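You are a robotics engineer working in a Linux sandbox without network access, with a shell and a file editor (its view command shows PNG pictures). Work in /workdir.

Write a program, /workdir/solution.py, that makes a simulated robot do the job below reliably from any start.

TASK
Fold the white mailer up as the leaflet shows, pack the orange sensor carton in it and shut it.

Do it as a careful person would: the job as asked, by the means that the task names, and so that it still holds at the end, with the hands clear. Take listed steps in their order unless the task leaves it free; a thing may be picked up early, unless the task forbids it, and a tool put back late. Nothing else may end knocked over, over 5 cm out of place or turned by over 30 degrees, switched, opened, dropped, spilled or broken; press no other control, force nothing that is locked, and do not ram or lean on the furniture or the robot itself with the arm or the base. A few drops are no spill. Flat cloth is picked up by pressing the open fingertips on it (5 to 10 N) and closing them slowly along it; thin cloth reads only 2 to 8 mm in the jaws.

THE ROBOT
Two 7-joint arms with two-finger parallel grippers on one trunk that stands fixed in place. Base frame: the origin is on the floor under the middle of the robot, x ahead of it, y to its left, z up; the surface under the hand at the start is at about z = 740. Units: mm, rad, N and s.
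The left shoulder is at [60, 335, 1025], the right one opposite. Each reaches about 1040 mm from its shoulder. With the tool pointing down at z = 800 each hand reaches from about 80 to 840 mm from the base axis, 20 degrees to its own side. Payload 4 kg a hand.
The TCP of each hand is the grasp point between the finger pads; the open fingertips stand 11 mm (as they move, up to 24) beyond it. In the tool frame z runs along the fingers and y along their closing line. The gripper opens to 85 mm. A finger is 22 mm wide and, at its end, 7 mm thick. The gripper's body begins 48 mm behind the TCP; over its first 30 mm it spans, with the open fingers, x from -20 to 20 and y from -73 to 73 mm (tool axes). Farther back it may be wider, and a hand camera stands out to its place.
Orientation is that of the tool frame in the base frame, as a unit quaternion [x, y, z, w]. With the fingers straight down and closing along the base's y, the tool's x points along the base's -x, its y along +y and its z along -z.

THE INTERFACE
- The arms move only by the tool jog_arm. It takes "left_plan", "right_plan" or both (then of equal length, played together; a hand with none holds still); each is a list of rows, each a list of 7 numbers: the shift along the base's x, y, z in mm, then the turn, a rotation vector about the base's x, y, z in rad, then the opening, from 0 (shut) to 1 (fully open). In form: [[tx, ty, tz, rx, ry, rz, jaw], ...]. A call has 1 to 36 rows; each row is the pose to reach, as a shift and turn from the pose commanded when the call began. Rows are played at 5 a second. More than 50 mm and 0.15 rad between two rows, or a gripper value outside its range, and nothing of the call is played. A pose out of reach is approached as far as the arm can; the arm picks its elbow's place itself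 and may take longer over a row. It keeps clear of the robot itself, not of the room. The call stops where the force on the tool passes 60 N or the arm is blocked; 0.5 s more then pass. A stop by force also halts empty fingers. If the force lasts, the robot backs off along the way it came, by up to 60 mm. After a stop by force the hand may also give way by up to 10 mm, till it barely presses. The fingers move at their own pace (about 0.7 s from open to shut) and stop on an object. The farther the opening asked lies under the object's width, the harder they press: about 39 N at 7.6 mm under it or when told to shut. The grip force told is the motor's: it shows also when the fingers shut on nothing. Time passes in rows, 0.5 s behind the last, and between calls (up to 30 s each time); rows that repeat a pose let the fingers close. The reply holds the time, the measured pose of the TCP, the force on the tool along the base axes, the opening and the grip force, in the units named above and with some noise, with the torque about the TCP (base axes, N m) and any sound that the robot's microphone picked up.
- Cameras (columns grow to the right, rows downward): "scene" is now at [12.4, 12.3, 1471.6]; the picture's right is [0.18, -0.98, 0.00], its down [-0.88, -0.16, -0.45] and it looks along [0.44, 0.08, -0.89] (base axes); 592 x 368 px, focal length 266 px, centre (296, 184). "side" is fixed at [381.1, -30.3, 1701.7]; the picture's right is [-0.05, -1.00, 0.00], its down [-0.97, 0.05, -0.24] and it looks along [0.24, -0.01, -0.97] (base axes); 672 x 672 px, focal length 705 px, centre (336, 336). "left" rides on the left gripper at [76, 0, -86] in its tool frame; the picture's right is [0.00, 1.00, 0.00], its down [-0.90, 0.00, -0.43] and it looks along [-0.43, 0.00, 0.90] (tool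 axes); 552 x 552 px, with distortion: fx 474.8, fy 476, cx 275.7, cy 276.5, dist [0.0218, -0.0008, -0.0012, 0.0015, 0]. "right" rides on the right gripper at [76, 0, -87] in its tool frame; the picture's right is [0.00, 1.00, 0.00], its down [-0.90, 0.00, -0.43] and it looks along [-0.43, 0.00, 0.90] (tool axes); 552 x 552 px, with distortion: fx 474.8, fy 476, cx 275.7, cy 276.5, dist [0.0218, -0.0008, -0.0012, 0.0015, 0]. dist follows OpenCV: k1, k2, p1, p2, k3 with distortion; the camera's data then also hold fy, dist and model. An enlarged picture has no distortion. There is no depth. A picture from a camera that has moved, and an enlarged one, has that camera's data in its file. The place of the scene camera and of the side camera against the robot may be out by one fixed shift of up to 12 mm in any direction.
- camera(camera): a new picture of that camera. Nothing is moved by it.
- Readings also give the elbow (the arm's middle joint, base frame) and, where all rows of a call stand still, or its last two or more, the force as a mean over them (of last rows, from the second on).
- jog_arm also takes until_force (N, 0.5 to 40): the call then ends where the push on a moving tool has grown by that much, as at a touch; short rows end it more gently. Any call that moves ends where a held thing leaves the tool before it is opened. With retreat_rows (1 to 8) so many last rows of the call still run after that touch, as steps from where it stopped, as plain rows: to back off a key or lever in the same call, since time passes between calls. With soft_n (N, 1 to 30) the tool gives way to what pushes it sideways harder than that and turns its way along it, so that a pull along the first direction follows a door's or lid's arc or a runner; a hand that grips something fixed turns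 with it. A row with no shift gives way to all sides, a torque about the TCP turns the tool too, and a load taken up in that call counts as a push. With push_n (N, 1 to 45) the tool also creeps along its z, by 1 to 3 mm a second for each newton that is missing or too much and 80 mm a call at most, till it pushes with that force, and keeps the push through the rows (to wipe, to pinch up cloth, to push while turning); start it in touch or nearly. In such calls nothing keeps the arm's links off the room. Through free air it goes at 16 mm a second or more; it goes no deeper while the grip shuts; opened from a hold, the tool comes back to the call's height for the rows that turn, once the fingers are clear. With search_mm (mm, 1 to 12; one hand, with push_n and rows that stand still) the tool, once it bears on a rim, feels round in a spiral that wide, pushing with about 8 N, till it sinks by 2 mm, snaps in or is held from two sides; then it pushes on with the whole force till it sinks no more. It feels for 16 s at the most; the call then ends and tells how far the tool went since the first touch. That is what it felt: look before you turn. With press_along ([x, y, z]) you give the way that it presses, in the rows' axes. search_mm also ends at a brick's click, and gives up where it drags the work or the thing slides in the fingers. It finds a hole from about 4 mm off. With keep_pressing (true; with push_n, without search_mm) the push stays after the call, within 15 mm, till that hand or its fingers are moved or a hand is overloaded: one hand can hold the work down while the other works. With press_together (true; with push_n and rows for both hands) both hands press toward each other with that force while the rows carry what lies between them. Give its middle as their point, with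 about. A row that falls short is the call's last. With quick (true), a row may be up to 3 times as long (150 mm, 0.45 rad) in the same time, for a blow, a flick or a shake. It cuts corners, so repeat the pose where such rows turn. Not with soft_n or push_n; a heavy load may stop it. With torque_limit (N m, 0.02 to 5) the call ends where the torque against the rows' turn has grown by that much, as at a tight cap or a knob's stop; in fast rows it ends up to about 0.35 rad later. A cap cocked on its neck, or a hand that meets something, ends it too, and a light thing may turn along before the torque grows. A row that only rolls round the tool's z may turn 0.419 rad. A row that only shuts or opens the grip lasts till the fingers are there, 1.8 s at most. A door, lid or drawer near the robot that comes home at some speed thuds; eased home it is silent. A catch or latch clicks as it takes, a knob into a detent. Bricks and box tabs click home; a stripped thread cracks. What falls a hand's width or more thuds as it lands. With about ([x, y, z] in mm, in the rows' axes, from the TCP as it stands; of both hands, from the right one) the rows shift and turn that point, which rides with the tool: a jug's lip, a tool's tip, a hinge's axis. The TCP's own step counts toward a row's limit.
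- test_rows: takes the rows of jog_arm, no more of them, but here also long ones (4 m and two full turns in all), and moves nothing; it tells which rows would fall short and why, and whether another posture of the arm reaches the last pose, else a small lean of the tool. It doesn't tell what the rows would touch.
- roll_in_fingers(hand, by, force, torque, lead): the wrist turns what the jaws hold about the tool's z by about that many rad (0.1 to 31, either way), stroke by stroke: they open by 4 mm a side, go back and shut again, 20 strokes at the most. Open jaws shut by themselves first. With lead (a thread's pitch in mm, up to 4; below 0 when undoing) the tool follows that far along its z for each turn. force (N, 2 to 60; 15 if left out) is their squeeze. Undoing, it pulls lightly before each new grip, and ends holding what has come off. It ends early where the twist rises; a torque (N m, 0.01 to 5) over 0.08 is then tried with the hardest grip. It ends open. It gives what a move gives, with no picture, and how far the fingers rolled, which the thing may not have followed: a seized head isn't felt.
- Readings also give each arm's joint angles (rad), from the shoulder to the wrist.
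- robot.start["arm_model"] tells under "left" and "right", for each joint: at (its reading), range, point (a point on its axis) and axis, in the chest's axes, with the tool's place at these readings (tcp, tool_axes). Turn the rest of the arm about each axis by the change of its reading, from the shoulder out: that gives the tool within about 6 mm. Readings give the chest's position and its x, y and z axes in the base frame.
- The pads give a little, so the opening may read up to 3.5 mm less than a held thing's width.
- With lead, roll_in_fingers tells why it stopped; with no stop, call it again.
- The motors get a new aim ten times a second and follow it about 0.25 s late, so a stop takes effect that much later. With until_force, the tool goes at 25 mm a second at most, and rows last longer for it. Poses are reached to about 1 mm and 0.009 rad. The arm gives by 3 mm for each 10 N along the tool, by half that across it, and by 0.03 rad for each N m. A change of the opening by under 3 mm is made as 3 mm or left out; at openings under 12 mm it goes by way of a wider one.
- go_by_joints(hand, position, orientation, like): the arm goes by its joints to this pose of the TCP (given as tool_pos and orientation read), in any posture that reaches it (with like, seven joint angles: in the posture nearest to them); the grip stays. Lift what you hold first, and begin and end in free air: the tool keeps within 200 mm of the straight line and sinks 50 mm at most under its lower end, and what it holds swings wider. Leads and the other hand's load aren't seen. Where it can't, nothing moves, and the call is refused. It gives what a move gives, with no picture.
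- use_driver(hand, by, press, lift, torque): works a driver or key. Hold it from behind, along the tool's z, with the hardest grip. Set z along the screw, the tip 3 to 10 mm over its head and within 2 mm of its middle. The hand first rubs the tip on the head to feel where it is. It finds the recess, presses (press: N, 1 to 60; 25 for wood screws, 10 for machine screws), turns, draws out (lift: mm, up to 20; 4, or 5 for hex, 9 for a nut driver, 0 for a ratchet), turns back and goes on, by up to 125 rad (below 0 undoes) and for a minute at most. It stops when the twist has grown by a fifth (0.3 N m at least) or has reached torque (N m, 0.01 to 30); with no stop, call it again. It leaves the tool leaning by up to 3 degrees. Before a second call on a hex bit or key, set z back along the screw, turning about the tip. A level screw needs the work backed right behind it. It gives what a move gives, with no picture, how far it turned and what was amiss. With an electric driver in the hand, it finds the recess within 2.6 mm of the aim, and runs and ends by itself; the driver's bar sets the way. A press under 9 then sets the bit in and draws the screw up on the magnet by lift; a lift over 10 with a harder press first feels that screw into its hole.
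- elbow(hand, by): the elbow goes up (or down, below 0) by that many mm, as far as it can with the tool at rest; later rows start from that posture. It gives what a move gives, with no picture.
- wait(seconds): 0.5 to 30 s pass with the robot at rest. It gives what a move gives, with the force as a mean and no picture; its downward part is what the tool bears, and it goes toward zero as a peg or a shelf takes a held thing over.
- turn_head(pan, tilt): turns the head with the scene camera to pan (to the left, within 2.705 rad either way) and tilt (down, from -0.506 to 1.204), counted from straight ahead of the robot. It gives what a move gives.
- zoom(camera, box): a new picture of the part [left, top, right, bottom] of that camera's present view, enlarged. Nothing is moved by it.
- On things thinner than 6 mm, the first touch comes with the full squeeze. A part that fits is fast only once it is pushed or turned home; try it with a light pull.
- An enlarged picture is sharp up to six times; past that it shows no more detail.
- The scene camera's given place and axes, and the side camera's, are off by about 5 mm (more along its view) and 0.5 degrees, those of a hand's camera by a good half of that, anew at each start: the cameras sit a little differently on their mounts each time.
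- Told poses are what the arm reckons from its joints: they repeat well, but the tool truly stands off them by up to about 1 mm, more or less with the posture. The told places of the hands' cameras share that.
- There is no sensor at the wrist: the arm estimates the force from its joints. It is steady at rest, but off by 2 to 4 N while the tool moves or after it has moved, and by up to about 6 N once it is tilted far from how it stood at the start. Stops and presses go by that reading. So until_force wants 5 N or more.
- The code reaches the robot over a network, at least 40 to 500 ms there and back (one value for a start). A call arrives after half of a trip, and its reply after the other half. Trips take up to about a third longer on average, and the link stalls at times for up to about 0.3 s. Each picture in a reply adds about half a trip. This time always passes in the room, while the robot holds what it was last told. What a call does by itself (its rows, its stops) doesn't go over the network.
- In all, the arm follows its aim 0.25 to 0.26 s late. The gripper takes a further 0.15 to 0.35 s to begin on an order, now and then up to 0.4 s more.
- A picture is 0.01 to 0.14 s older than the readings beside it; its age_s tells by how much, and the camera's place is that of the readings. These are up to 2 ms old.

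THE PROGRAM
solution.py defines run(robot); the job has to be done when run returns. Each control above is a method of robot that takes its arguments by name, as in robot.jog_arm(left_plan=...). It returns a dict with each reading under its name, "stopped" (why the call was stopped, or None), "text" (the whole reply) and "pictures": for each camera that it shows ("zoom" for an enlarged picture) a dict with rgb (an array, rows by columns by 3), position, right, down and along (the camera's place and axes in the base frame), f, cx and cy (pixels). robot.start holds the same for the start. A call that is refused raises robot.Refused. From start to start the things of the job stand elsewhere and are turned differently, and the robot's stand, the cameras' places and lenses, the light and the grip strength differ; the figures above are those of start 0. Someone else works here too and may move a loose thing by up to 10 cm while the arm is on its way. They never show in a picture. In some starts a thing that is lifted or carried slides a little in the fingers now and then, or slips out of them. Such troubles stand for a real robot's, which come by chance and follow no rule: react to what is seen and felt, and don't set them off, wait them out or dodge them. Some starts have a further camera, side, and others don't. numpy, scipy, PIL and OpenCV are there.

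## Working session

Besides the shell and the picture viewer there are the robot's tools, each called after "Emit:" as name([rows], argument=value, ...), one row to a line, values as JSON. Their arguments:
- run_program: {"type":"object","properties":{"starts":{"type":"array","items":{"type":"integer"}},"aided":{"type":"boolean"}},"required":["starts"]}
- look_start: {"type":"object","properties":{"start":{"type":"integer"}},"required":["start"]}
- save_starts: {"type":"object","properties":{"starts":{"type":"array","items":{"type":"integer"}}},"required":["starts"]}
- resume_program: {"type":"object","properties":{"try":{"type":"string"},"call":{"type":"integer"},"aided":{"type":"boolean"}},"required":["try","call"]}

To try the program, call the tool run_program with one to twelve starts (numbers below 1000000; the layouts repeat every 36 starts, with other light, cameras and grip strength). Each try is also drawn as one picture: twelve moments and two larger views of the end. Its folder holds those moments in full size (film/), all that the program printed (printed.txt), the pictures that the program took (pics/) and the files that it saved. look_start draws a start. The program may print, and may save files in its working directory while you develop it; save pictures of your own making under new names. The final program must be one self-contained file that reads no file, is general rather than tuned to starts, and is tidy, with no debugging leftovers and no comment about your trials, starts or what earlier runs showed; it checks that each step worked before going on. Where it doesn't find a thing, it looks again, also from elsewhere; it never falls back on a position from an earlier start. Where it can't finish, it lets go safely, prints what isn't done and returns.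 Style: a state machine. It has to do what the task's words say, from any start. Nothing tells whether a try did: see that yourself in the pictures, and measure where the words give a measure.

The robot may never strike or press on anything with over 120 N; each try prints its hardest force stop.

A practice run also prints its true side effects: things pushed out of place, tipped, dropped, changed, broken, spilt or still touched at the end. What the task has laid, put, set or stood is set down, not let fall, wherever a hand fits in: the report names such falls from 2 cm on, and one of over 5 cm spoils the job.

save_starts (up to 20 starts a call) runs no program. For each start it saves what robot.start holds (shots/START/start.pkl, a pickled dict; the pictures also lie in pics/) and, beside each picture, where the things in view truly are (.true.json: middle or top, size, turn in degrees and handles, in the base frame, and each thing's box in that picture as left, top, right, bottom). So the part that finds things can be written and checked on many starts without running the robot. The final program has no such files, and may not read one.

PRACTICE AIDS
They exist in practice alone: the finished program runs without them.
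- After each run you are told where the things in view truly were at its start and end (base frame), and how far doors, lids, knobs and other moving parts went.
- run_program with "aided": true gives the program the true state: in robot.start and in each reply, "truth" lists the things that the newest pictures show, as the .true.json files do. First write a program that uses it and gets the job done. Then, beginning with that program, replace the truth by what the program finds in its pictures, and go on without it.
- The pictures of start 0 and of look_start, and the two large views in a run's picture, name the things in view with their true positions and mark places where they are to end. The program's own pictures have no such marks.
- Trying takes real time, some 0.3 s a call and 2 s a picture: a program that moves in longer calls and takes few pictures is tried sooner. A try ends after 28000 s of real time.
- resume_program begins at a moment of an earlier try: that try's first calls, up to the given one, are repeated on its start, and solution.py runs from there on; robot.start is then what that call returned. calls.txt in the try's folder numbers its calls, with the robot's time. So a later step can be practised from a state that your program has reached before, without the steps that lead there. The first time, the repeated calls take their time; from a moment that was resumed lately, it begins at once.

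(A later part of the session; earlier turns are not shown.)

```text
truly, parts that move: white mailer lid turns from 90 (shut) to 0 (open) degrees: -0 at the start, -8.9 to 91.1 on the way, 91.1 at the end; white mailer left lid wing turns from 90 (shut) to 0 (open) degrees: 0 at the start, 0 to 172 on the way, 103.3 at the end; white mailer back wall turns from 90 (shut) to 0 (open) degrees: -0 at the start, -0 to 149.9 on the way, 91.2 at the end; white mailer tuck flap turns from 90 (shut) to 0 (open) degrees: -0 at the start, -51.5 to 116.4 on the way, 88.4 at the end; white mailer left back ear turns from 90 (shut) to 0 (open) degrees: 0 at the start, -34.3 to 172 on the way, 89.4 at the end; white mailer right lid wing turns from 90 (shut) to 0 (open) degrees: 0 at the start, 0 to 172 on the way, 103.1 at the end; white mailer right back ear turns from 90 (shut) to 0 (open) degrees: 0 at the start, -34.3 to 172 on the way, 89.4 at the end; white mailer left outer wall turns from 90 (shut) to 0 (open) degrees: -0 at the start, -0.1 to 90.6 on the way, 89.5 at the end
The carton is packed and the mailer is shut.
t=1007 SHUT {} @431,14,-87.0 fr=89 ba=91 li=91 tu=88 Lfe=89 Lbe=89 Lo=90 Lr=94 Li=86 Lw=103 Rfe=89 Rbe=89 Ro=90 Rr=92 Ri=87 Rw=103

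start 110: the program ran to its end; ended at 1113 s after 438 calls; force stops 0; side effects: none; picture: runs/057_start110/film.png
truly, at the start (base frame, mm): white mailer middle [578.0, -102.0, 741.0], turned -55.0 degrees; orange sensor carton middle [385.0, -15.0, 754.0], turned -9.0 degrees; white mailer inside top [582.0, -100.0, 743.0], turned -55.0 degrees; white mailer left inner wall middle [477.0, 43.0, 741.0], turned to -0.0 degrees (shut 90.0, open 0.0); white mailer right front ear middle [576.0, -235.0, 741.0], turned to -0.0 degrees (shut 90.0, open 0.0); white mailer left wall top middle [494.0, 18.0, 741.0], turned to -0.0 degrees (shut 90.0, open 0.0); white mailer front wall middle [514.0, -147.0, 741.0], turned to 0.0 degrees (shut 90.0, open 0.0); white mailer left outer wall middle [512.0, -7.0, 741.0], turned to -0.0 degrees (shut 90.0, open 0.0); white mailer left back ear middle [581.0, 30.0, 741.0], turned to 0.0 degrees (shut 90.0, open 0.0); white mailer right outer wall middle [645.0, -198.0, 741.0], turned to -0.0 degrees (shut 90.0, open 0.0); white mailer right wall top middle [662.0, -223.0, 741.0], turned to -0.0 degrees (shut 90.0, open 0.0); white mailer left front ear middle [453.0, -59.0, 741.0], turned to -0.0 degrees (shut 90.0, open 0.0); white mailer right inner wall middle [679.0, -248.0, 741.0], turned to -0.0 degrees (shut 90.0, open 0.0); white mailer left lid wing middle [652.0, 67.0, 741.0], turned to 0.0 degrees (shut 90.0, open 0.0); white mailer right back ear middle [703.0, -146.0, 741.0], turned to 0.0 degrees (shut 90.0, open 0.0); white mailer back wall middle [643.0, -57.0, 741.0], turned to -0.0 degrees (shut 90.0, open 0.0)
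truly, at the end (base frame, mm): white mailer middle [437.0, -39.0, 741.0], turned -87.0 degrees; orange sensor carton middle [434.0, -29.0, 757.0], turned -87.0 degrees; white mailer inside top [441.0, -38.0, 743.0], turned -87.0 degrees; white mailer right wall top middle [441.0, -124.0, 796.0], turned to 91.9 degrees (shut 90.0, open 0.0); white mailer right outer wall middle [441.0, -127.0, 769.0], turned to 89.5 degrees (shut 90.0, open 0.0); white mailer right front ear middle [412.0, -125.0, 768.0], turned to 89.4 degrees (shut 90.0, open 0.0); white mailer right inner wall middle [441.0, -120.0, 770.0], turned to 87.3 degrees (shut 90.0, open 0.0); white mailer right back ear middle [470.0, -122.0, 767.0], turned to 89.4 degrees (shut 90.0, open 0.0); white mailer right lid wing middle [441.0, -111.0, 775.0], turned to 103.2 degrees (shut 90.0, open 0.0); white mailer left wall top middle [433.0, 46.0, 796.0], turned to 92.0 degrees (shut 90.0, open 0.0); white mailer lid middle [437.0, -39.0, 794.0], turned to 91.4 degrees (shut 90.0, open 0.0); white mailer left outer wall middle [433.0, 50.0, 769.0], turned to 89.5 degrees (shut 90.0, open 0.0); white mailer left back ear middle [461.0, 48.0, 767.0], turned to 89.4 degrees (shut 90.0, open 0.0); white mailer left front ear middle [403.0, 45.0, 768.0], turned to 89.4 degrees (shut 90.0, open 0.0); white mailer left inner wall middle [433.0, 43.0, 770.0], turned to 87.2 degrees (shut 90.0, open 0.0)
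truly, parts that move: white mailer left inner wall turns from 90 (shut) to 0 (open) degrees: -0 at the start, -0 to 110.2 on the way, 87.2 at the end; white mailer right front ear turns from 90 (shut) to 0 (open) degrees: -0 at the start, -54.1 to 172 on the way, 89.4 at the end; white mailer left wall top turns from 90 (shut) to 0 (open) degrees: -0 at the start, -2.5 to 94.4 on the way, 92 at the end; white mailer front wall turns from 90 (shut) to 0 (open) degrees: 0 at the start, 0 to 155.3 on the way, 89.2 at the end; white mailer left outer wall turns from 90 (shut) to 0 (open) degrees: -0 at the start, -0.1 to 90.7 on the way, 89.5 at the end; white mailer left back ear turns from 90 (shut) to 0 (open) degrees: 0 at the start, -42.2 to 172 on the way, 89.4 at the end; white mailer right outer wall turns from 90 (shut) to 0 (open) degrees: -0 at the start, -0.1 to 90.6 on the way, 89.5 at the end; white mailer right wall top turns from 90 (shut) to 0 (open) degrees: -0 at the start, -2.2 to 94.5 on the way, 91.9 at the end
Setback while trying to pack the carton: the fingers don't have the carton
The carton is packed and the mailer is shut.
t=1112 SHUT {'PACK()': 2} @437,-39,-87.0 fr=89 ba=91 li=91 tu=88 Lfe=89 Lbe=89 Lo=90 Lr=92 Li=87 Lw=103 Rfe=89 Rbe=89 Ro=90 Rr=92 Ri=87 Rw=103
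```

```bash
cd /workdir && ls && ls runs 2>/dev/null | tail -5; cat keep.sh; cat lg.sh; cat dev/build.sh; cat dev/tail.py
```

```text
__pycache__
data
dev
dry.py
final.py
geo.py
keep.sh
lay.py
lay2.py
lg.sh
mont.py
o1.txt
o2.txt
pics
rect.py
runs
shots
solution.py
src
start0
summ.py
t1.py
t10.py
t11.py
t12.py
t13.py
t14.py
t15.py
t16.py
t2.py
t3.py
t4.py
t5.py
t6.py
t7.py
t8.py
t9.py
v1.py
v2.py
v3.py
057_start134
057_start137
057_start138
057_start139
057_start140
#!/bin/bash
# keep.sh RUN : copy logs and looks
for d in runs/$1_start*; do s=${d##*start}; cp $d/log.txt data/log_$1_$s.txt; [ -z "$2" ] && cp $d/looks.pkl data/looks_$1_$s.pkl; done
#!/bin/bash
# lg.sh run 'STATE' nth : the log of that state without unchanged angles
python3 - "$@" <<'P'
import sys,re,glob
f=glob.glob(f'/workdir/runs/{sys.argv[1]}*/log.txt')[0]; L=open(f).read().split('\n'); n=int(sys.argv[3]) if len(sys.argv)>3 else 1
idx=[i for i,l in enumerate(L) if l.startswith('==') and l.split(' ',3)[3].startswith(sys.argv[2])]; i=idx[n-1]; last={}
for l in L[i:]:
    if l.startswith('RESUME') or l.startswith('  carton'): continue
    if '@' in l and l.startswith('  '):
        a,b=l.split('@',1); b,_,c=b.partition(' ['); toks=b.split(); cur=dict(t.split('=') for t in toks if '=' in t); cur['@']=toks[0]; cur['t']=[t for t in toks if re.fullmatch(r't\d+',t)][-1:] and toks[-1]
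        ch=[f'{k}={cur.get(k,0)}' for k in dict.fromkeys([*cur,*last]) if cur.get(k,0)!=last.get(k,0)]; last=cur
        l=re.sub(r'\[ +','[',re.sub(r' +',' ',a))+' '.join(ch)+(' ['+c[:90] if c else '')
        l=re.sub(r' m(0\.[2-9]|[1-9]\.)\d+/J\d','',l)
    print(l[:190])
    if l.startswith('->'): break
P
#!/bin/bash
# usage: build.sh [extra python lines appended after the tail]
cd /workdir; for f in src/[a-h]_*.py; do cat $f; echo; echo; done | python3 -c "
import sys,re; print(re.sub(r'\n{4,}','\n\n\n',sys.stdin.read()).rstrip())" > final.py
cat final.py dev/tail.py > solution.py; for l in "$@"; do echo "$l" >> solution.py; done; python3 -m py_compile solution.py && wc -l final.py


# ================= development tail (not part of the final program)
import pickle, time as _time
np.set_printoptions(precision=1, suppress=True, linewidth=170)
NAMES = {"front wall": "front", "back wall": "back", "lid": "lid", "tuck flap": "tuck"}
for _s, _w in HAND.items():
    NAMES |= {f"{_w} {a}": (b, _s) for a, b in (("front ear", "front ear"), ("back ear", "back ear"), ("outer wall", "outer"), ("wall top", "ridge"), ("inner wall", "inner"), ("lid wing", "wing"))}
def short(n): return n[:2] if isinstance(n, str) else "LR"[n[1] > 0] + "".join(w[0] for w in n[0].split())
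def show(m, names=None):
    return "@%.0f,%.0f,%.1f " % (*m.frame.place[:2], deg(wrap(m.frame.yaw))) + " ".join(f"{short(n)}={v:.0f}" for n, v in m.bends.items() if (abs(v) > 1.5 if names is None else n in names))
class Dev:
    T = {}; log = None; job = None; fresh = []; state = ""; calls = 0; truth_looks = True
def note(*a): print(*a, file=Dev.log, flush=True)
def true_mailer():
    m = Dev.T["white mailer"]; bends = {NAMES[n]: t["now"] for n, t in Dev.T.items() if n in NAMES}
    rough = Mailer(Frame(*m["centre"][:2], rad(m["yaw"])), bends)
    return rough
def take(reply):
    t = reply.get("truth")
    if t:
        t = t.get("things", []) if isinstance(t, dict) else t
        Dev.fresh = [x["name"].replace("white mailer ", "") for x in t]
        for x in t: Dev.T[x["name"].replace("white mailer ", "")] = x
_call = Body.call
def call(self, control, **kw):
    r = _call(self, control, **kw); take(r); Dev.calls += 1
    if control in ("jog_arm", "wait", "go_by_joints"):
        F = lambda s: HAND[s][0].upper() + "(%.0f %.0f %.0f|%.1f)" % (*self.read(s, "ft_force"), self.width(s))
        moved = [s for s in SIDES if HAND[s] + "_plan" in kw]
        j = Dev.job; tip = ""
        if j and j.mailer:
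            for s in moved:
                p = self.pose(s); tip += " %s%s m%.2f/J%d" % (HAND[s][0], np.round(j.mailer.frame.from_base(p.at + p.axes[:, 2] * tip_length(p.jaw))).astype(int), self.arms[s].margin(self.joints(s)), 1 + np.minimum(self.joints(s) - self.arms[s].limits[:, 0], self.arms[s].limits[:, 1] - self.joints(s)).argmin())
        extra = [l for l in r["text"].split("\n") if l and not l.startswith(("stops so", "clock", "left_", "right_", "chest", "head", "left joints", "right joints"))]
        note(f"  {Dev.calls} {r['clock']:.0f}", F(LEFT), F(RIGHT), tip, (show(true_mailer()) + " t%.0f" % Dev.T["white mailer"]["tilt"]) if Dev.T else "", [e[:110] for e in extra] or "")
    return r
Body.call = call
def record(kind, view, **more):
    p = dict(view.camera.picture); p["rgb"] = cv2.imencode(".png", p["rgb"])[1]
    b = Dev.job.body
    with open("looks.pkl", "ab") as f:
        pickle.dump(dict(kind=kind, pic=p, fix=view.fix, mount=view.camera.mount, balls=view.balls, hand="dist" in p, q={s: b.joints(s) for s in SIDES}, T=dict(Dev.T), fresh=Dev.fresh, state=Dev.state, call=Dev.calls, **more), f)
_cinit = Camera.__init__
def cinit(self, picture, fix=np.zeros(6), mount=np.eye(3)): _cinit(self, picture, fix, mount); self.fix = fix
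Camera.__init__ = cinit
_vinit = View.__init__
def vinit(self, camera, balls):
    _vinit(self, camera, balls); self.balls = balls; self.fix = camera.fix; Dev.views.append(self)
Dev.views = []
View.__init__ = vinit
def watched(kind, method):
    def look(self, expected, other, *more):
        Dev.views = []; t0 = _time.process_time(); prior = dict(place=expected.frame.place, bends=dict(expected.bends), hinges=other if kind == "glance" else dict(other)); Dev.shares = []
        try:
            m = method(self, expected, other, *more); info = ("hand " if more and more[0] else "") + "share " + ",".join("%.2f" % s for s in Dev.shares[-3:]) + " views %d cpu %.1f" % (len(Dev.views), _time.process_time() - t0)
            if Dev.T:
                t = true_mailer(); bad = {short(n): (round(m[n]), round(t[n])) for n in PANELS if abs(m[n] - t[n]) > 6}
                note("  " + kind, "err %.1f,%.1f,%.1f" % (*t.frame.from_base(m.frame.origin)[:2], deg(wrap(m.frame.yaw - t.frame.yaw))), str(bad).replace("'", "").replace(" ", ""), info)
            else: note("  " + kind, show(m), info)
            return m
        except Setback:
            note("  " + kind, "FAILED", Dev.shares); raise
        finally:
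            for v in Dev.views: record(kind, v, **prior)
    return look
_fit_bends = fit_bends
def fit_bends(*a, **k):
    m, s = _fit_bends(*a, **k); Dev.shares.append(round(float(s), 2)); return m, s
_fit_carton = fit_carton
def fit_carton(view, m, near):
    c, q = _fit_carton(view, m, near); t = Dev.T.get("orange sensor carton", {})
    if Dev.state[:4] in ("SURV", "PARK", "PACK") or q < 0.8 or Dev.last_state[:4] in ("PACK", "PARK"):
        record("carton", view, place=m.frame.place, bends=dict(m.bends), last=near); note("  CARTON", c.frame.place[:2], round(deg(c.frame.yaw)), c.size[1], "q %.2f" % q, t.get("centre"), t.get("yaw"))
    return c, q
Eyes.mailer, Eyes.glance = watched("mailer", Eyes.mailer), watched("glance", Eyes.glance)
_fit_mounts = fit_mounts
def fit_mounts(*a):
    r = _fit_mounts(*a); note("  mounts share %.2f" % r[3]); return r
Dev.last_state = ""
_init, _enter = Job.__init__, Job.enter
def init(self, robot):
    Dev.log = open("log.txt", "w"); Dev.job = self; take(robot.start); _init(self, robot)
    if robot.start["clock"] > 0: resume(self)
def resume(job):
    R = RESUME; Dev.calls = R["call"]; eyes = job.eyes; eyes.fixes["scene"] = np.array(R["fix"]); eyes.hand = R.get("hand", LEFT); eyes.fixes[eyes.hand] = np.array(R.get("hand_fix", np.zeros(6))); job.body.clicks = R.get("clicks", 0)
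    eyes.wide = Camera(job.body.call("camera", camera="scene")["pictures"]["scene"]); v = eyes.view(eyes.TABLE)
    job.mailer = Mailer(Frame(*R["place"]), R["bends"]); job.carton = Carton(Frame(*R["carton"]), CARTON); job.packed = R["packed"]
    job.planner = Planner(job.body.arms, Table(v, job.mailer, job.carton)); job.stations = [Frame(*p) for p in R["stations"]]
    job.first_flap = R["flap"]; job.from_busy = job.planner.busy_area(Mailer(job.stations[0]), job.first_flap, *job.stations); job.hands_out = False
def enter(self, state, part):
    main = state not in (State.WITHDRAW, State.INSPECT)
    if main:
        Dev.state = Dev.last_state = state.name + "".join(f" {p}" for p in part)
        if self.stations: note("RESUME", dict(call=Dev.calls, fix=self.eyes.fixes["scene"].round(5).tolist(), hand=self.eyes.hand, hand_fix=self.eyes.fixes[self.eyes.hand].round(5).tolist(), clicks=self.body.clicks, place=self.mailer.frame.place.round(4).tolist(), bends={n: round(float(v), 1) for n, v in self.mailer.bends.items() if v}, carton=self.carton.frame.place.round(3).tolist(), packed=bool(self.packed), stations=[f.place.round(4).tolist() for f in self.stations], flap=self.first_flap))
        if STOP and Dev.state.startswith(STOP): raise SystemExit
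    else: Dev.state = state.name
    note(f"== {Dev.calls} {self.body.reading['clock']:.0f}", Dev.state)
    try: _enter(self, state, part)
    except Setback as e: note("SETBACK", e); raise
    if state is State.SURVEY: note("stations", [f.place for f in self.stations], self.first_flap, *[self.eyes.fixes[k] * ([1] * 3 + [1000] * 3) for k in ("scene", self.eyes.hand)])
    if state is State.INSPECT: note("-> ", Dev.last_state, show(self.mailer), "packed" * bool(self.packed))
Job.__init__, Job.enter = init, enter
_run = run
def run(robot):
    try: _run(robot)
    except SystemExit: pass
    print("t=%.0f" % Dev.job.body.reading["clock"], Dev.last_state, {k[0].name + str(k[1]): v for k, v in Dev.job.tries.items() if v > 1}, show(true_mailer()) if Dev.T else "")
STOP = RESUME = None
def also_by_hand():
    _inspect = Job.inspect
    def inspect(self):
        if self.tries[State.INSPECT, ()] == 1 and Dev.last_state in ("CREASE -1", "RAISE_SIDE -1", "BEND_FLAPS"):
            side = self.eyes.hand
            self.travel(side, self.planner.viewpoint(side, self.mailer.frame.origin, -side * EY, 170, 250))
            with suppress(Setback): self.eyes.mailer(self.mailer, self.unsure, side, 0.3)
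            self.withdraw()
        _inspect(self)
    Job.inspect = inspect
```

```bash
cd /workdir && ./keep.sh 057; ls runs | grep 057; cat src/h_job.py
```

```text
057_start109
057_start110
057_start118
057_start119
057_start126
057_start131
057_start132
057_start134
057_start137
057_start138
057_start139
057_start140
# ---------------------------------------------------------------- the job

class State(Enum):
    WITHDRAW = "take the hands clear"
    SURVEY = "find the mailer and the carton"
    INSPECT = "see how the mailer stands"
    PARK = "put the carton out of the way"
    LIFT = "lift a flap"
    STEER = "slide the mailer into reach"
    SWING = "raise the back wall"
    CREASE = "crease a wall till it stands"
    FOLD_EARS = "fold the ears in"
    RAISE_SIDE = "raise a side wall"
    LOCK_SIDE = "roll a side wall over into its slot"
    PACK = "pack the carton"
    BEND_FLAPS = "bend the wings and the tuck flap"
    SHUT = "shut the lid"


MOST_TRIES = 5
WALL = {-1: "front", 1: "back"}
LID_CHAIN = ["back", "lid", "tuck"]
WINGS = [("wing", s) for s in SIDES]


def ears(side):
    return [(f"{name} ear", side) for name in WALL.values()]


def side_chain(side):
    return [(name, side) for name in ("outer", "ridge", "inner")]


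def locked_side(side):
    return dict(zip(ears(side) + side_chain(side), (89.5, 89.5, 89.5, 92, 87)))


class Job:
    """Each state is a method. The next state is always the first whose result is not to be seen on the mailer."""

    def __init__(self, robot):
        self.body = Body(robot)
        self.eyes = Eyes(self.body)
        self.mailer = self.carton = self.planner = self.stations = self.first_flap = self.from_busy = None
        self.holder = self.carrier = self.unsure = None
        self.hands_out, self.cramped, self.packed, self.lid_home = True, False, False, False
        self.tries = Counter()

    def pending(self):
        """The states that remain, each with the part that it is about."""
        if self.hands_out:
            yield State.WITHDRAW, ()
        if self.stations is None:
            yield State.SURVEY, ()
            return
        if self.unsure is not None:
            yield State.INSPECT, ()
        mailer = self.mailer
        if self.lid_home and mailer["lid"] > 85:
            return
        if self.open_sides() and self.planner.parked_room(self.carton, self.from_busy) < 5:
            yield State.PARK, ()
        ears_in = [ear for side in SIDES for ear in ears(side) if mailer[ear] > 65]
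        slack_walls = [wall for wall in (1, -1)
                       if not ears_in and mailer[WALL[wall]] < (81 if self.tries[State.CREASE, (wall,)] else 86)]
        station = 0 if slack_walls else 1
        if mailer.frame.offset(self.stations[station]) > (8 if self.cramped else 30):
            if not self.grips():
                yield State.LIFT, (self.first_flap,)
            yield State.STEER, (station,)
        if mailer["front"] < 25:
            yield State.LIFT, ("front",)
        if mailer["back"] < 50:
            if sum(mailer[name] for name in LID_CHAIN) < 30:
                yield State.LIFT, ("tuck",)
            yield State.SWING, ()
        yield from ((State.CREASE, (wall,)) for wall in slack_walls)
        flat_sides = [side for side in self.open_sides() if mailer["outer", side] < 30]
        yield from ((State.FOLD_EARS, (side,)) for side in flat_sides if not set(ears(side)) <= set(ears_in))
        yield from ((State.RAISE_SIDE, (side,)) for side in flat_sides)
        yield from ((State.LOCK_SIDE, (side,)) for side in self.open_sides())
        if not self.packed:
            yield State.PACK, ()
        if not self.tries[State.SHUT, ()] and (min(mailer[wing] for wing in WINGS) < 80 or mailer["tuck"] < 35):
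            yield State.BEND_FLAPS, ()
        yield State.SHUT, ()

    def enter(self, state, part):
        if state not in (State.WITHDRAW, State.INSPECT):
            self.hands_out, self.unsure = True, {}
        getattr(self, state.name.lower())(*part)
        if state in (State.WITHDRAW, State.INSPECT):
            del self.tries[state, part]

    # ------------------------------------------------------------ means

    def open_sides(self):
        """The sides whose wall doesn't stand, or whose tab has not been heard to click home."""
        return [side for earlier, side in enumerate((RIGHT, LEFT))
                if self.mailer["outer", side] < 75 or self.body.clicks <= earlier]

    def grips(self):
        """The flaps that stand up far enough to steer the mailer by."""
        names = ["front", "tuck"] if self.mailer["back"] < 5 else ["front"]
        return [name for name in names if self.mailer[name] > 33]

    def room(self, carrying=False):
        """A function that tells how far balls are from the things on the table."""
        if self.planner is None:
            return lambda balls: over_table(balls) - 150
        table, things = self.planner.table, np.pad(self.mailer.cloud(), ((0, 0), (0, 1)))
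        standing = things[things[:, 2] > TABLE_Z + 10]
        if not (carrying or self.packed):
            things = np.r_[things, carton_balls(self.carton)]

        def room(balls):
            rooms = [ball_gap(balls, things), table.room(balls), over_table(balls)]
            if carrying:
                load = vec((*balls[TIP_BALLS, :3].mean(0), CARTON[0] / 2))
                rooms += [ball_gap(load, standing), table.room(load), table.inside[table.cells(load)].min()]
            return min(rooms)

        return room

    def travel(self, side, pose):
        carrying = self.carrier == side
        self.body.travel({side: pose}, self.room(carrying), low=carrying)

    def expect(self, bends):
        """Notes hinges that are about to be bent, so that they are measured afterwards."""
        self.unsure = {name: self.mailer[name] for name in bends} | self.unsure
        self.mailer = self.mailer.bent(bends)

    def look(self, *hinges):
        self.mailer = self.eyes.glance(self.mailer, hinges)

    def poses(self, stance, *keys):
        return [stance.pose(self.mailer.frame, *key) for key in keys]

    def move(self, stance, *keys, step=30):
        self.body.go(stance.side, self.poses(stance, *keys), step)

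    def creep(self, stance, *keys, step=8):
        """Moves through the keys, and lets arm and fingers come to rest at each."""
        for key in keys:
            self.move(stance, key, key, step=step)

    def approach(self, stance, *key):
        self.travel(stance.side, stance.pose(self.mailer.frame, *(key or stance.keys[0])))

    def check_grip(self, side, thickness, what, slack=3.5):
        if not -2 < self.body.width(side) - thickness < slack:
            raise Setback(f"the fingers don't have {what}")

    def choose(self, workers, holders):
        _, worker, holder = self.planner.pair(self.mailer.frame, workers, holders)
        if worker is None:
            raise OutOfReach("the hands can't get at the mailer")
        return worker, holder

    def hold_down(self, holder, force):
        self.approach(holder)
        self.look()
        self.holder = holder.side
        self.move(holder, (12,), (2,), step=25)
        self.body.bear_down(holder.side, force)
        self.look()

    def hold_front_wall(self, holder, depth):
        self.approach(holder)
        self.look()
        self.holder = holder.side
        self.move(holder, (70, 30), (depth, 30), (depth, 12), (depth,), (depth,), step=20)
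        self.check_grip(holder.side, CARD, "the front wall")
        self.body.bear_down(holder.side, 22)
        self.look()

    def gripping(self, side):
        return self.carrier == side or (self.body.holds(side) and self.body.width(side) < 30)

    def let_go(self, side):
        """Eases off, opens if something is between the fingers, and backs out along them."""
        body = self.body
        body.settle(side)
        way = [raised(body.aim[side], 7)]
        if self.gripping(side):
            way += [way[0]._replace(jaw=min(body.width(side) + 25, FULL_OPENING))] * 3
        way += [raised(way[-1], 10)]
        self.carrier = None if self.carrier == side else self.carrier
        with suppress(OutOfReach):  # as far back as the arm goes
            body.go(side, way + [way[-1]._replace(at=way[-1].at - way[-1].axes[:, 2] * 80)])

    def pick_carton(self, side, camera):
        before = self.carton
        for rise in (70, 230):
            self.travel(side, grasp_pose(before, camera, rise, 70))
            if carton := self.eyes.carton(self.mailer, before, side):
                break
        self.carton = carton or before
        if rise > 70 or carton.frame.offset(before.frame) > 30:
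            raise Setback("the carton is no longer where it was")
        self.body.go(side, [grasp_pose(self.carton, camera, rise, 70) for rise in (25, 0)], 20)
        self.body.go(side, [grasp_pose(self.carton, camera, 0)] * 2)
        self.check_grip(side, self.carton.size[1], "the carton")
        self.carrier = side
        self.body.go(side, [grasp_pose(self.carton, camera, 15)])
        self.check_grip(side, self.carton.size[1], "the carton")

    def put_carton(self, side, camera, place, floor=0):
        """Sets the carried carton down from just above its place."""
        width = place.size[1]
        self.check_grip(side, width, "the carton any more")
        self.body.go(side, [grasp_pose(place, camera, floor + 7)], 12)
        self.body.go(side, [grasp_pose(place, camera, floor)], 4)
        self.check_grip(side, width, "the carton any more")
        self.body.go(side, [grasp_pose(place, camera, rise, width + 8) for rise in (floor, floor, floor + 57)], 15)
        self.carton, self.carrier = place, None

    def drag_up(self, name, lifter, dwell):
        """Breaks a flat flap's crease: the fingers push against its edge and take it up by friction."""
        flap, body = FLAPS[name], self.body
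        self.approach(lifter)
        self.move(lifter, (flap.length + 5, 0, 8))
        self.move(lifter, (flap.length + 4, 0), step=5)
        idle, depth = body.read(lifter.side, "ft_force"), 7
        self.expect({name: 45 + dwell})
        for angle in (0, 0, 0, 4, 7):
            self.move(lifter, (flap.length - depth, angle), step=5)
            push = (body.read(lifter.side, "ft_force") - idle) @ self.mailer.frame.turn @ flap.out
            depth = min(depth + np.clip((0.94 * flap.push - push) * 0.6, 0, 5), 22)
        arc = [(flap.length - depth * np.interp(angle, (30, 60, 90), (1, 0.8, 0.6)), angle) for angle in range(10, 91, 5)]
        self.move(lifter, *arc, step=6)
        body.wait(dwell)
        self.move(lifter, (flap.length + 15, 90), step=8)

    def fold_ear(self, wall, side):
        folder, ear = ear_folder(wall, side), (f"{WALL[wall]} ear", side)
        self.approach(folder, 150, 96, 12, 30)
        self.move(folder, (150, 96, 12), (114, 96), (114, 80), step=20)
        self.expect({ear: 90, WALL[wall]: self.mailer[WALL[wall]]})
        self.move(folder, (114, 50), (111, 35), (102, 27, 35, 1), (94, 25, 38, 3), (85, 27, 36, 4), step=8)
        self.move(folder, (78, 29, 30, 4), (70, 31, 24, 4), (62, 33, 21, 4), step=6)
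        self.move(folder, (57, 42, 11, 4), *[(57, 48, 4, 4)] * 2, step=6)
        self.move(folder, (57, 40, 13, 4), (60, 33, 20, 4), (72, 27, 27, 4), (90, 26), (150, 26), step=8)

    def pinch_wing(self, side):
        """Sweeps a wing round and pinches it flat against the lid, which the hand then holds."""
        folder = wing_folder(side)
        self.approach(folder)
        self.move(folder, (106, 75), step=20)
        self.expect({("wing", side): 103, "lid": 0})
        self.move(folder, (106, 50), (102, 36), (92, 29), (77, 26), step=8)
        self.move(folder, (66, 27, 27), (54, 33, 21), step=6)
        self.move(folder, (49, 42, 11), (49, 48, 4), (49, 48, 4), step=6)
        self.check_grip(side, 2 * CARD + 1, "the wing and the lid")

    def free_wing(self, side):
        self.move(wing_folder(side), (49, 40, 15), (52, 33, 23), (64, 27, 30), (82, 26, 34), (150, 26, 34), step=12)

    # ------------------------------------------------------------ states

    def withdraw(self):
        body = self.body
        if self.carrier is not None and body.holds(self.carrier):
            body.settle(self.carrier)
            aim = body.aim[self.carrier]
            body.go(self.carrier, [raised(aim, TABLE_Z + 30 - aim.at[2])], 8, until_force=8)
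        for side in sorted(SIDES, key=lambda s: s == self.holder):
            if self.planner and (self.gripping(side) or self.room()(hand_balls(body.pose(side))) < 12):
                self.let_go(side)
        self.holder = None
        body.travel({side: rest_pose(side) for side in SIDES}, self.room())
        self.hands_out = False

    def survey(self):
        body, eyes = self.body, self.eyes
        self.planner = None
        self.mailer, self.carton = eyes.things()
        self.planner = Planner(body.arms, Table(eyes.view(eyes.TABLE), self.mailer, self.carton))
        middle = self.mailer.frame.to_base(PIVOT)
        side, hand_views = LEFT if middle[1] > 0 else RIGHT, []
        for camera in (-EY, EX, EY):
            self.travel(side, self.planner.viewpoint(side, middle, camera, 60, 205))
            hand_views.append(eyes.hand_view(side))
        self.withdraw()
        self.mailer = eyes.calibrate(self.mailer, side, hand_views)
        self.carton = eyes.carton(self.mailer, self.carton) or self.carton
        self.planner = planner = Planner(body.arms, Table(eyes.view(eyes.TABLE), self.mailer, self.carton))
        first = planner.wall_station()
        second = planner.side_station(first)
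        self.first_flap = planner.first_flap(self.mailer, first)
        self.from_busy = planner.busy_area(self.mailer, self.first_flap, first, second)
        self.stations = first, second

    def inspect(self):
        """The head and a hand look in turn until one is sure. Only from the side does a lid show that it is ajar."""
        doubts = self.tries[State.INSPECT, ()] - 1
        side = self.eyes.hand if self.lid_home or doubts % 2 else None
        if side:
            self.hands_out = True
            self.travel(side, self.planner.viewpoint(side, self.mailer.frame.origin, -side * EY, 170, 250 + 15 * doubts))
        self.mailer = self.eyes.mailer(self.mailer, self.unsure, side, 0.7 - 0.03 * doubts - 0.1 * self.lid_home)
        for locked in set(SIDES) - set(self.open_sides()):
            self.mailer = self.mailer.bent(locked_side(locked))
        if not self.packed and (carton := self.eyes.carton(self.mailer, self.carton)):
            inside = np.abs(self.mailer.frame.from_base(carton.frame.origin)[:2]) < (40, 30)
            self.carton, self.packed = carton, inside.all() and not self.open_sides()
        self.unsure = None

    def park(self):
        place = self.planner.parking(self.carton, self.from_busy)
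        _, side, camera = self.planner.grasp([self.carton, place])
        self.pick_carton(side, camera)
        self.travel(side, grasp_pose(place, camera, 15))
        self.put_carton(side, camera, place)

    def lift(self, name):
        worker, holder = self.choose(*lift_stances(name))
        self.hold_down(holder, 35)
        self.drag_up(name, worker, dwell=5)

    def steer(self, station):
        carton = None if self.packed else self.carton
        steering = self.planner.steering(self.mailer, self.grips(), self.stations[station], carton)
        if steering is None:
            raise Setback("no hand can steer the mailer")
        name, pincher, frames = steering
        length, bend, foot = FLAPS[name].length, self.mailer[name], 19

        def astride(angle, z, spare=0):
            """The fingers at the flap's foot and at its edge, when it stands at this angle."""
            return (length + foot) / 2 * cosd(angle), z, (length - foot) * abs(cosd(angle)) + PINCH + spare

        angles, low = np.arange(bend, 85, 13), foot * sind(bend) + 1.5
        self.approach(pincher, *astride(bend, low + 70, 26))
        self.look()
        self.expect({name: max(bend, 47)})
        self.move(pincher, astride(bend, low, 26), step=20)
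        self.creep(pincher, *[astride(angle, low) for angle in angles], (0, low), (0, low))
        self.check_grip(pincher.side, CARD, "the flap", 7)
        high = self.body.pose(pincher.side).at[2] - pincher.pose(frames[0], 0, 0).at[2] + 1
        self.move(pincher, (0, high))
        self.body.go(pincher.side, [pincher.pose(frame, 0, high) for frame in frames[1:]], 20)
        self.mailer, self.cramped = self.mailer.moved(frames[-1]), False
        self.creep(pincher, *[astride(angle, high) for angle in angles[::-1]], astride(bend, high, 26))
        self.move(pincher, astride(bend, high + 70, 26))

    def swing(self):
        swinger, holder = self.choose(*swing_stances())
        self.hold_down(holder, 30)
        start = max(self.mailer["back"], 0)
        self.approach(swinger, start, 70, 85, 18)
        self.move(swinger, (start, 70, 40, 18), (start, 70, 18, 18), (start, 20, 18, -8), (start, 10, 18, -2),
                  (start,), (start,), step=10)
        self.check_grip(swinger.side, CARD, "the tuck flap")
        self.expect({"back": 78, "lid": 9, "tuck": -3, "front": self.mailer["front"]})
        with suppress(OutOfReach):  # creasing makes up for a swing that ends early
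            self.move(swinger, *[(angle,) for angle in range(5, 156, 5) if angle > start], step=14)
        self.body.wait(6)
        _, y, z = self.mailer.frame.from_base(self.body.pose(swinger.side).at)
        self.move(swinger, *[(angle,) for angle in range(145, 84, -15) if angle < deg(np.arctan2(z - 42, y - 51.5))])
        self.move(swinger, *[(85, 50)] * 3, (85, 50, 70))

    def crease(self, wall):
        """Card springs back, so a wall is folded far over and held there."""
        def on_wall(angle):
            return 51.5 + 44 * cosd(angle) + 1.5 * sind(angle), 1.5 + 44 * sind(angle) - 1.5 * cosd(angle)

        pusher, holder = self.choose(*push_stances(wall))
        self.hold_down(holder, 30)
        outside = (wall * self.mailer.frame.from_base(self.mailer.cloud())[:, 1]).max() + 40
        high, farthest = pusher.keys[0][1], 159 - wall + 2 * self.tries[State.CREASE, (wall,)]
        start = min(self.mailer[WALL[wall]], 60)
        self.approach(pusher, outside, high)
        self.move(pusher, (outside, min(on_wall(start)[1], 34)))
        self.expect({name: self.mailer[name] for name in ["front"] + LID_CHAIN})
        self.expect({WALL[wall]: 91} | {(f"{WALL[wall]} ear", side): -20 for side in SIDES})
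        self.move(pusher, *map(on_wall, np.linspace(start, 135, 8)), step=10)
        self.move(pusher, *map(on_wall, (145, 152, 157, farthest)), step=3)
        self.body.wait(11)
        self.move(pusher, *map(on_wall, (150, 135, 120, 105, 90)), step=15)
        self.move(pusher, (outside, 45), (outside, high))

    def fold_ears(self, side):
        self.hold_down(floor_holder(-side), 25)
        for wall in WALL:
            if self.mailer[f"{WALL[wall]} ear", side] < 65:
                self.fold_ear(wall, side)

    def raise_side(self, side):
        def on_arc(angle, opening=PINCH, depth=20, out=0):
            return 59.5 * cosd(angle) - 58.5 + out, 1.5 + 59.5 * sind(angle) + depth, opening

        name = ("inner", side)
        self.hold_down(floor_holder(-side), 28)
        if roll(self.mailer, side) < 25:
            self.drag_up(name, lifter(name, side), dwell=0.5)
        fingers, start = pincher(name, side, -side, vec(0, -12, 0)), max(self.mailer["outer", side], 0)
        self.approach(fingers, *on_arc(start, 78, 85, 27))
        self.move(fingers, on_arc(start, 78, 45, 27), on_arc(start, 78, 9, 27), on_arc(start, 50, 12, 11),
                  on_arc(start, 24, 20, -8), on_arc(start, 10, 20, -3), *[on_arc(start, PINCH, 20, -0.5)] * 2, step=10)
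        self.check_grip(side, CARD, "the side wall")
        self.expect({("outer", side): 46, ("ridge", side): 0, name: 27})
        self.move(fingers, *[on_arc(angle) for angle in range(10, 91, 10) if angle > start], step=8)
        self.body.wait(3)
        self.move(fingers, on_arc(70), on_arc(50), *[on_arc(50, 44, 20, 8)] * 3, on_arc(50, 44, 75, 8))

    def lock_side(self, side):
        presser, roller = ridge_presser(side), wall_roller(side)
        self.hold_front_wall(wall_holder(-side), 32)
        if roll(self.mailer, side) < 60:
            self.approach(presser)
            self.move(presser, (185, 84), (125, 84), (100, 68), (88, 67))
            self.expect(dict(zip(side_chain(side), (52, 55, 27))))
            self.creep(presser, (85, 63), (81, 58), (78, 53), (78, 48))
            self.body.wait(6)
            self.move(presser, (82, 58), (95, 70), (140, 90), (170, 130), step=12)
        high = np.interp(roll(self.mailer, side), (82, 110), (76, 63))
        unlocked = {name: self.mailer[name] for name in side_chain(side)}
        self.approach(roller)
        self.move(roller, (160, 62))
        self.expect({name: locked_side(side)[name] for name in unlocked})
        self.move(roller, (125, high - 2), (100, high + 2), (80, high), (65, high / 2 + 30), (58, 56), (58, 45), step=8)
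        self.creep(roller, (58, 44, 53), (57, 43, 45), (56, 42, 38), (56, 26, 38), (61, 22, 30), (71, 21, 20),
                   (77, 22, 14), (80, 24, 10, 0), (86, 24, 10, 0), (86, 22, 14), (86, 12, 14))
        self.move(roller, (83, 15, 14), (70, 22, 30), (70, 22, 30), (70, 90, 30))
        self.approach(presser, 82, 95)
        self.move(presser, (82, 64))
        self.move(presser, (82, 48), step=4)
        self.move(presser, (82, 110))
        if side in self.open_sides():
            self.expect(unlocked)
            raise Setback("the tab did not click home")
        self.unsure = {("outer", side): unlocked["outer", side]}

    def pack(self):
        nearer = LEFT if self.mailer.frame.from_base(self.carton.frame.origin)[0] < 0 else RIGHT
        room, side, camera = self.planner.grasp([self.carton], [nearer])
        if room < 0:
            _, side, camera = self.planner.grasp([self.carton])
        self.hold_front_wall(wall_holder(-side, 51, 58), 45)
        frame = self.mailer.frame

        def place(x, y):
            return self.carton._replace(frame=Frame(*frame.to_base((side * x, y, 0))[:2], frame.yaw))

        self.pick_carton(side, camera)
        self.travel(side, grasp_pose(place(170, -45), side, 15))
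        self.check_grip(side, self.carton.size[1], "the carton any more")
        self.expect({"lid": -2, "tuck": -11})
        self.body.go(side, [grasp_pose(place(x, -45), side, 72) for x in (170, 10)])
        self.body.go(side, [grasp_pose(place(10, -1), side, 68)], 12)
        self.put_carton(side, side, place(10, -1), CARD)
        self.body.go(side, [grasp_pose(place(10, -50), side, rise, self.carton.size[1] + 8) for rise in (70, 100)], 15)

    def bend_flaps(self):
        first = min(SIDES, key=lambda side: self.mailer["wing", side] > 40)
        if self.mailer["wing", first] > 40:
            self.hold_front_wall(wall_holder(-first), 32)
            self.pinch_wing(first)
            self.let_go(-first)
            self.pinch_wing(-first)
        else:
            fingers = wing_folder(first)
            self.approach(fingers, 160, 25, 54)
            self.look("lid")
            self.move(fingers, (52, 25, 54), (52, 44, 15), *[(52, 50, PINCH)] * 2, step=15)
            self.check_grip(first, CARD, "the lid")
            self.pinch_wing(-first)
            self.move(fingers, *[(52, 32, 40)] * 3, (150, 32, 40), step=20)
            self.pinch_wing(first)
        self.holder = first
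        self.free_wing(-first)
        bender = tuck_bender(-first)
        self.approach(bender)
        self.expect({"tuck": 52})
        arc = [on_tuck(0, angle, 36)[1:] + (3.5 * cosd(min(angle, 90)), 0) for angle in (0, 15, 30, 45, 60, 75, 90, 108)]
        self.move(bender, (90, 188), arc[0])
        self.move(bender, *arc, step=6)
        self.move(bender, arc[-2], arc[-3], (25, 225), step=15)
        self.free_wing(first)

    def shut(self):
        """The tuck flap is bent well under while the lid comes down, so that it slips in behind the front wall."""
        shutter = lid_shutter(RIGHT)
        self.hold_down(ridge_holder(LEFT), 25)
        start = self.mailer["lid"]
        way = [on_tuck(max(lid, min(start + 3 * i - 5, 58)), tuck, 28)[1:] + (3.5, 0) for i, (lid, tuck) in enumerate(
            [(-5, 20), (3, 55), (6, 70), (12, 85), (25, 98), (40, 112), (50, 122), (58, 126), (65, 124)])]
        self.approach(shutter, way[0][0], 220)
        self.move(shutter, way[0])
        self.expect({"back": 91, "lid": 91, "tuck": 89})
        self.creep(shutter, *way[1:])
        self.creep(shutter, (-40, 68), (-46, 65, 65), (-54, 61, 70), (-56, 56, 70), (-56, 53, 70), step=4)
        self.body.wait(6)
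        self.move(shutter, (-56, 64, 70), (-56, 85, 70), *[(-30, 85, 0)] * 3, (-30, 66, 0), step=8)
        self.move(shutter, (-30, 53, 0), step=3)
        self.body.wait(6)
        self.lid_home = fingertips(self.body.pose(shutter.side))[:, 2].max() < TABLE_Z + 59
        self.move(shutter, (-30, 66, 0), step=4)
        self.move(shutter, (-30, 220, 0))
        if not self.lid_home:
            raise Setback("the lid did not go all the way down")


def run(robot):
    job = Job(robot)
    while pending := list(job.pending()):
        state, part = pending[0]
        job.tries[state, part] += 1
        if job.tries[state, part] > MOST_TRIES:
            print("Not done:", "; ".join(dict.fromkeys(state.value for state, _ in pending)))
            return
        try:
            job.enter(state, part)
        except Setback as setback:
            print(f"Setback while trying to {state.value}: {setback}")
            job.cramped |= isinstance(setback, OutOfReach) and not job.packed
    print("The carton is packed and the mailer is shut.")
```

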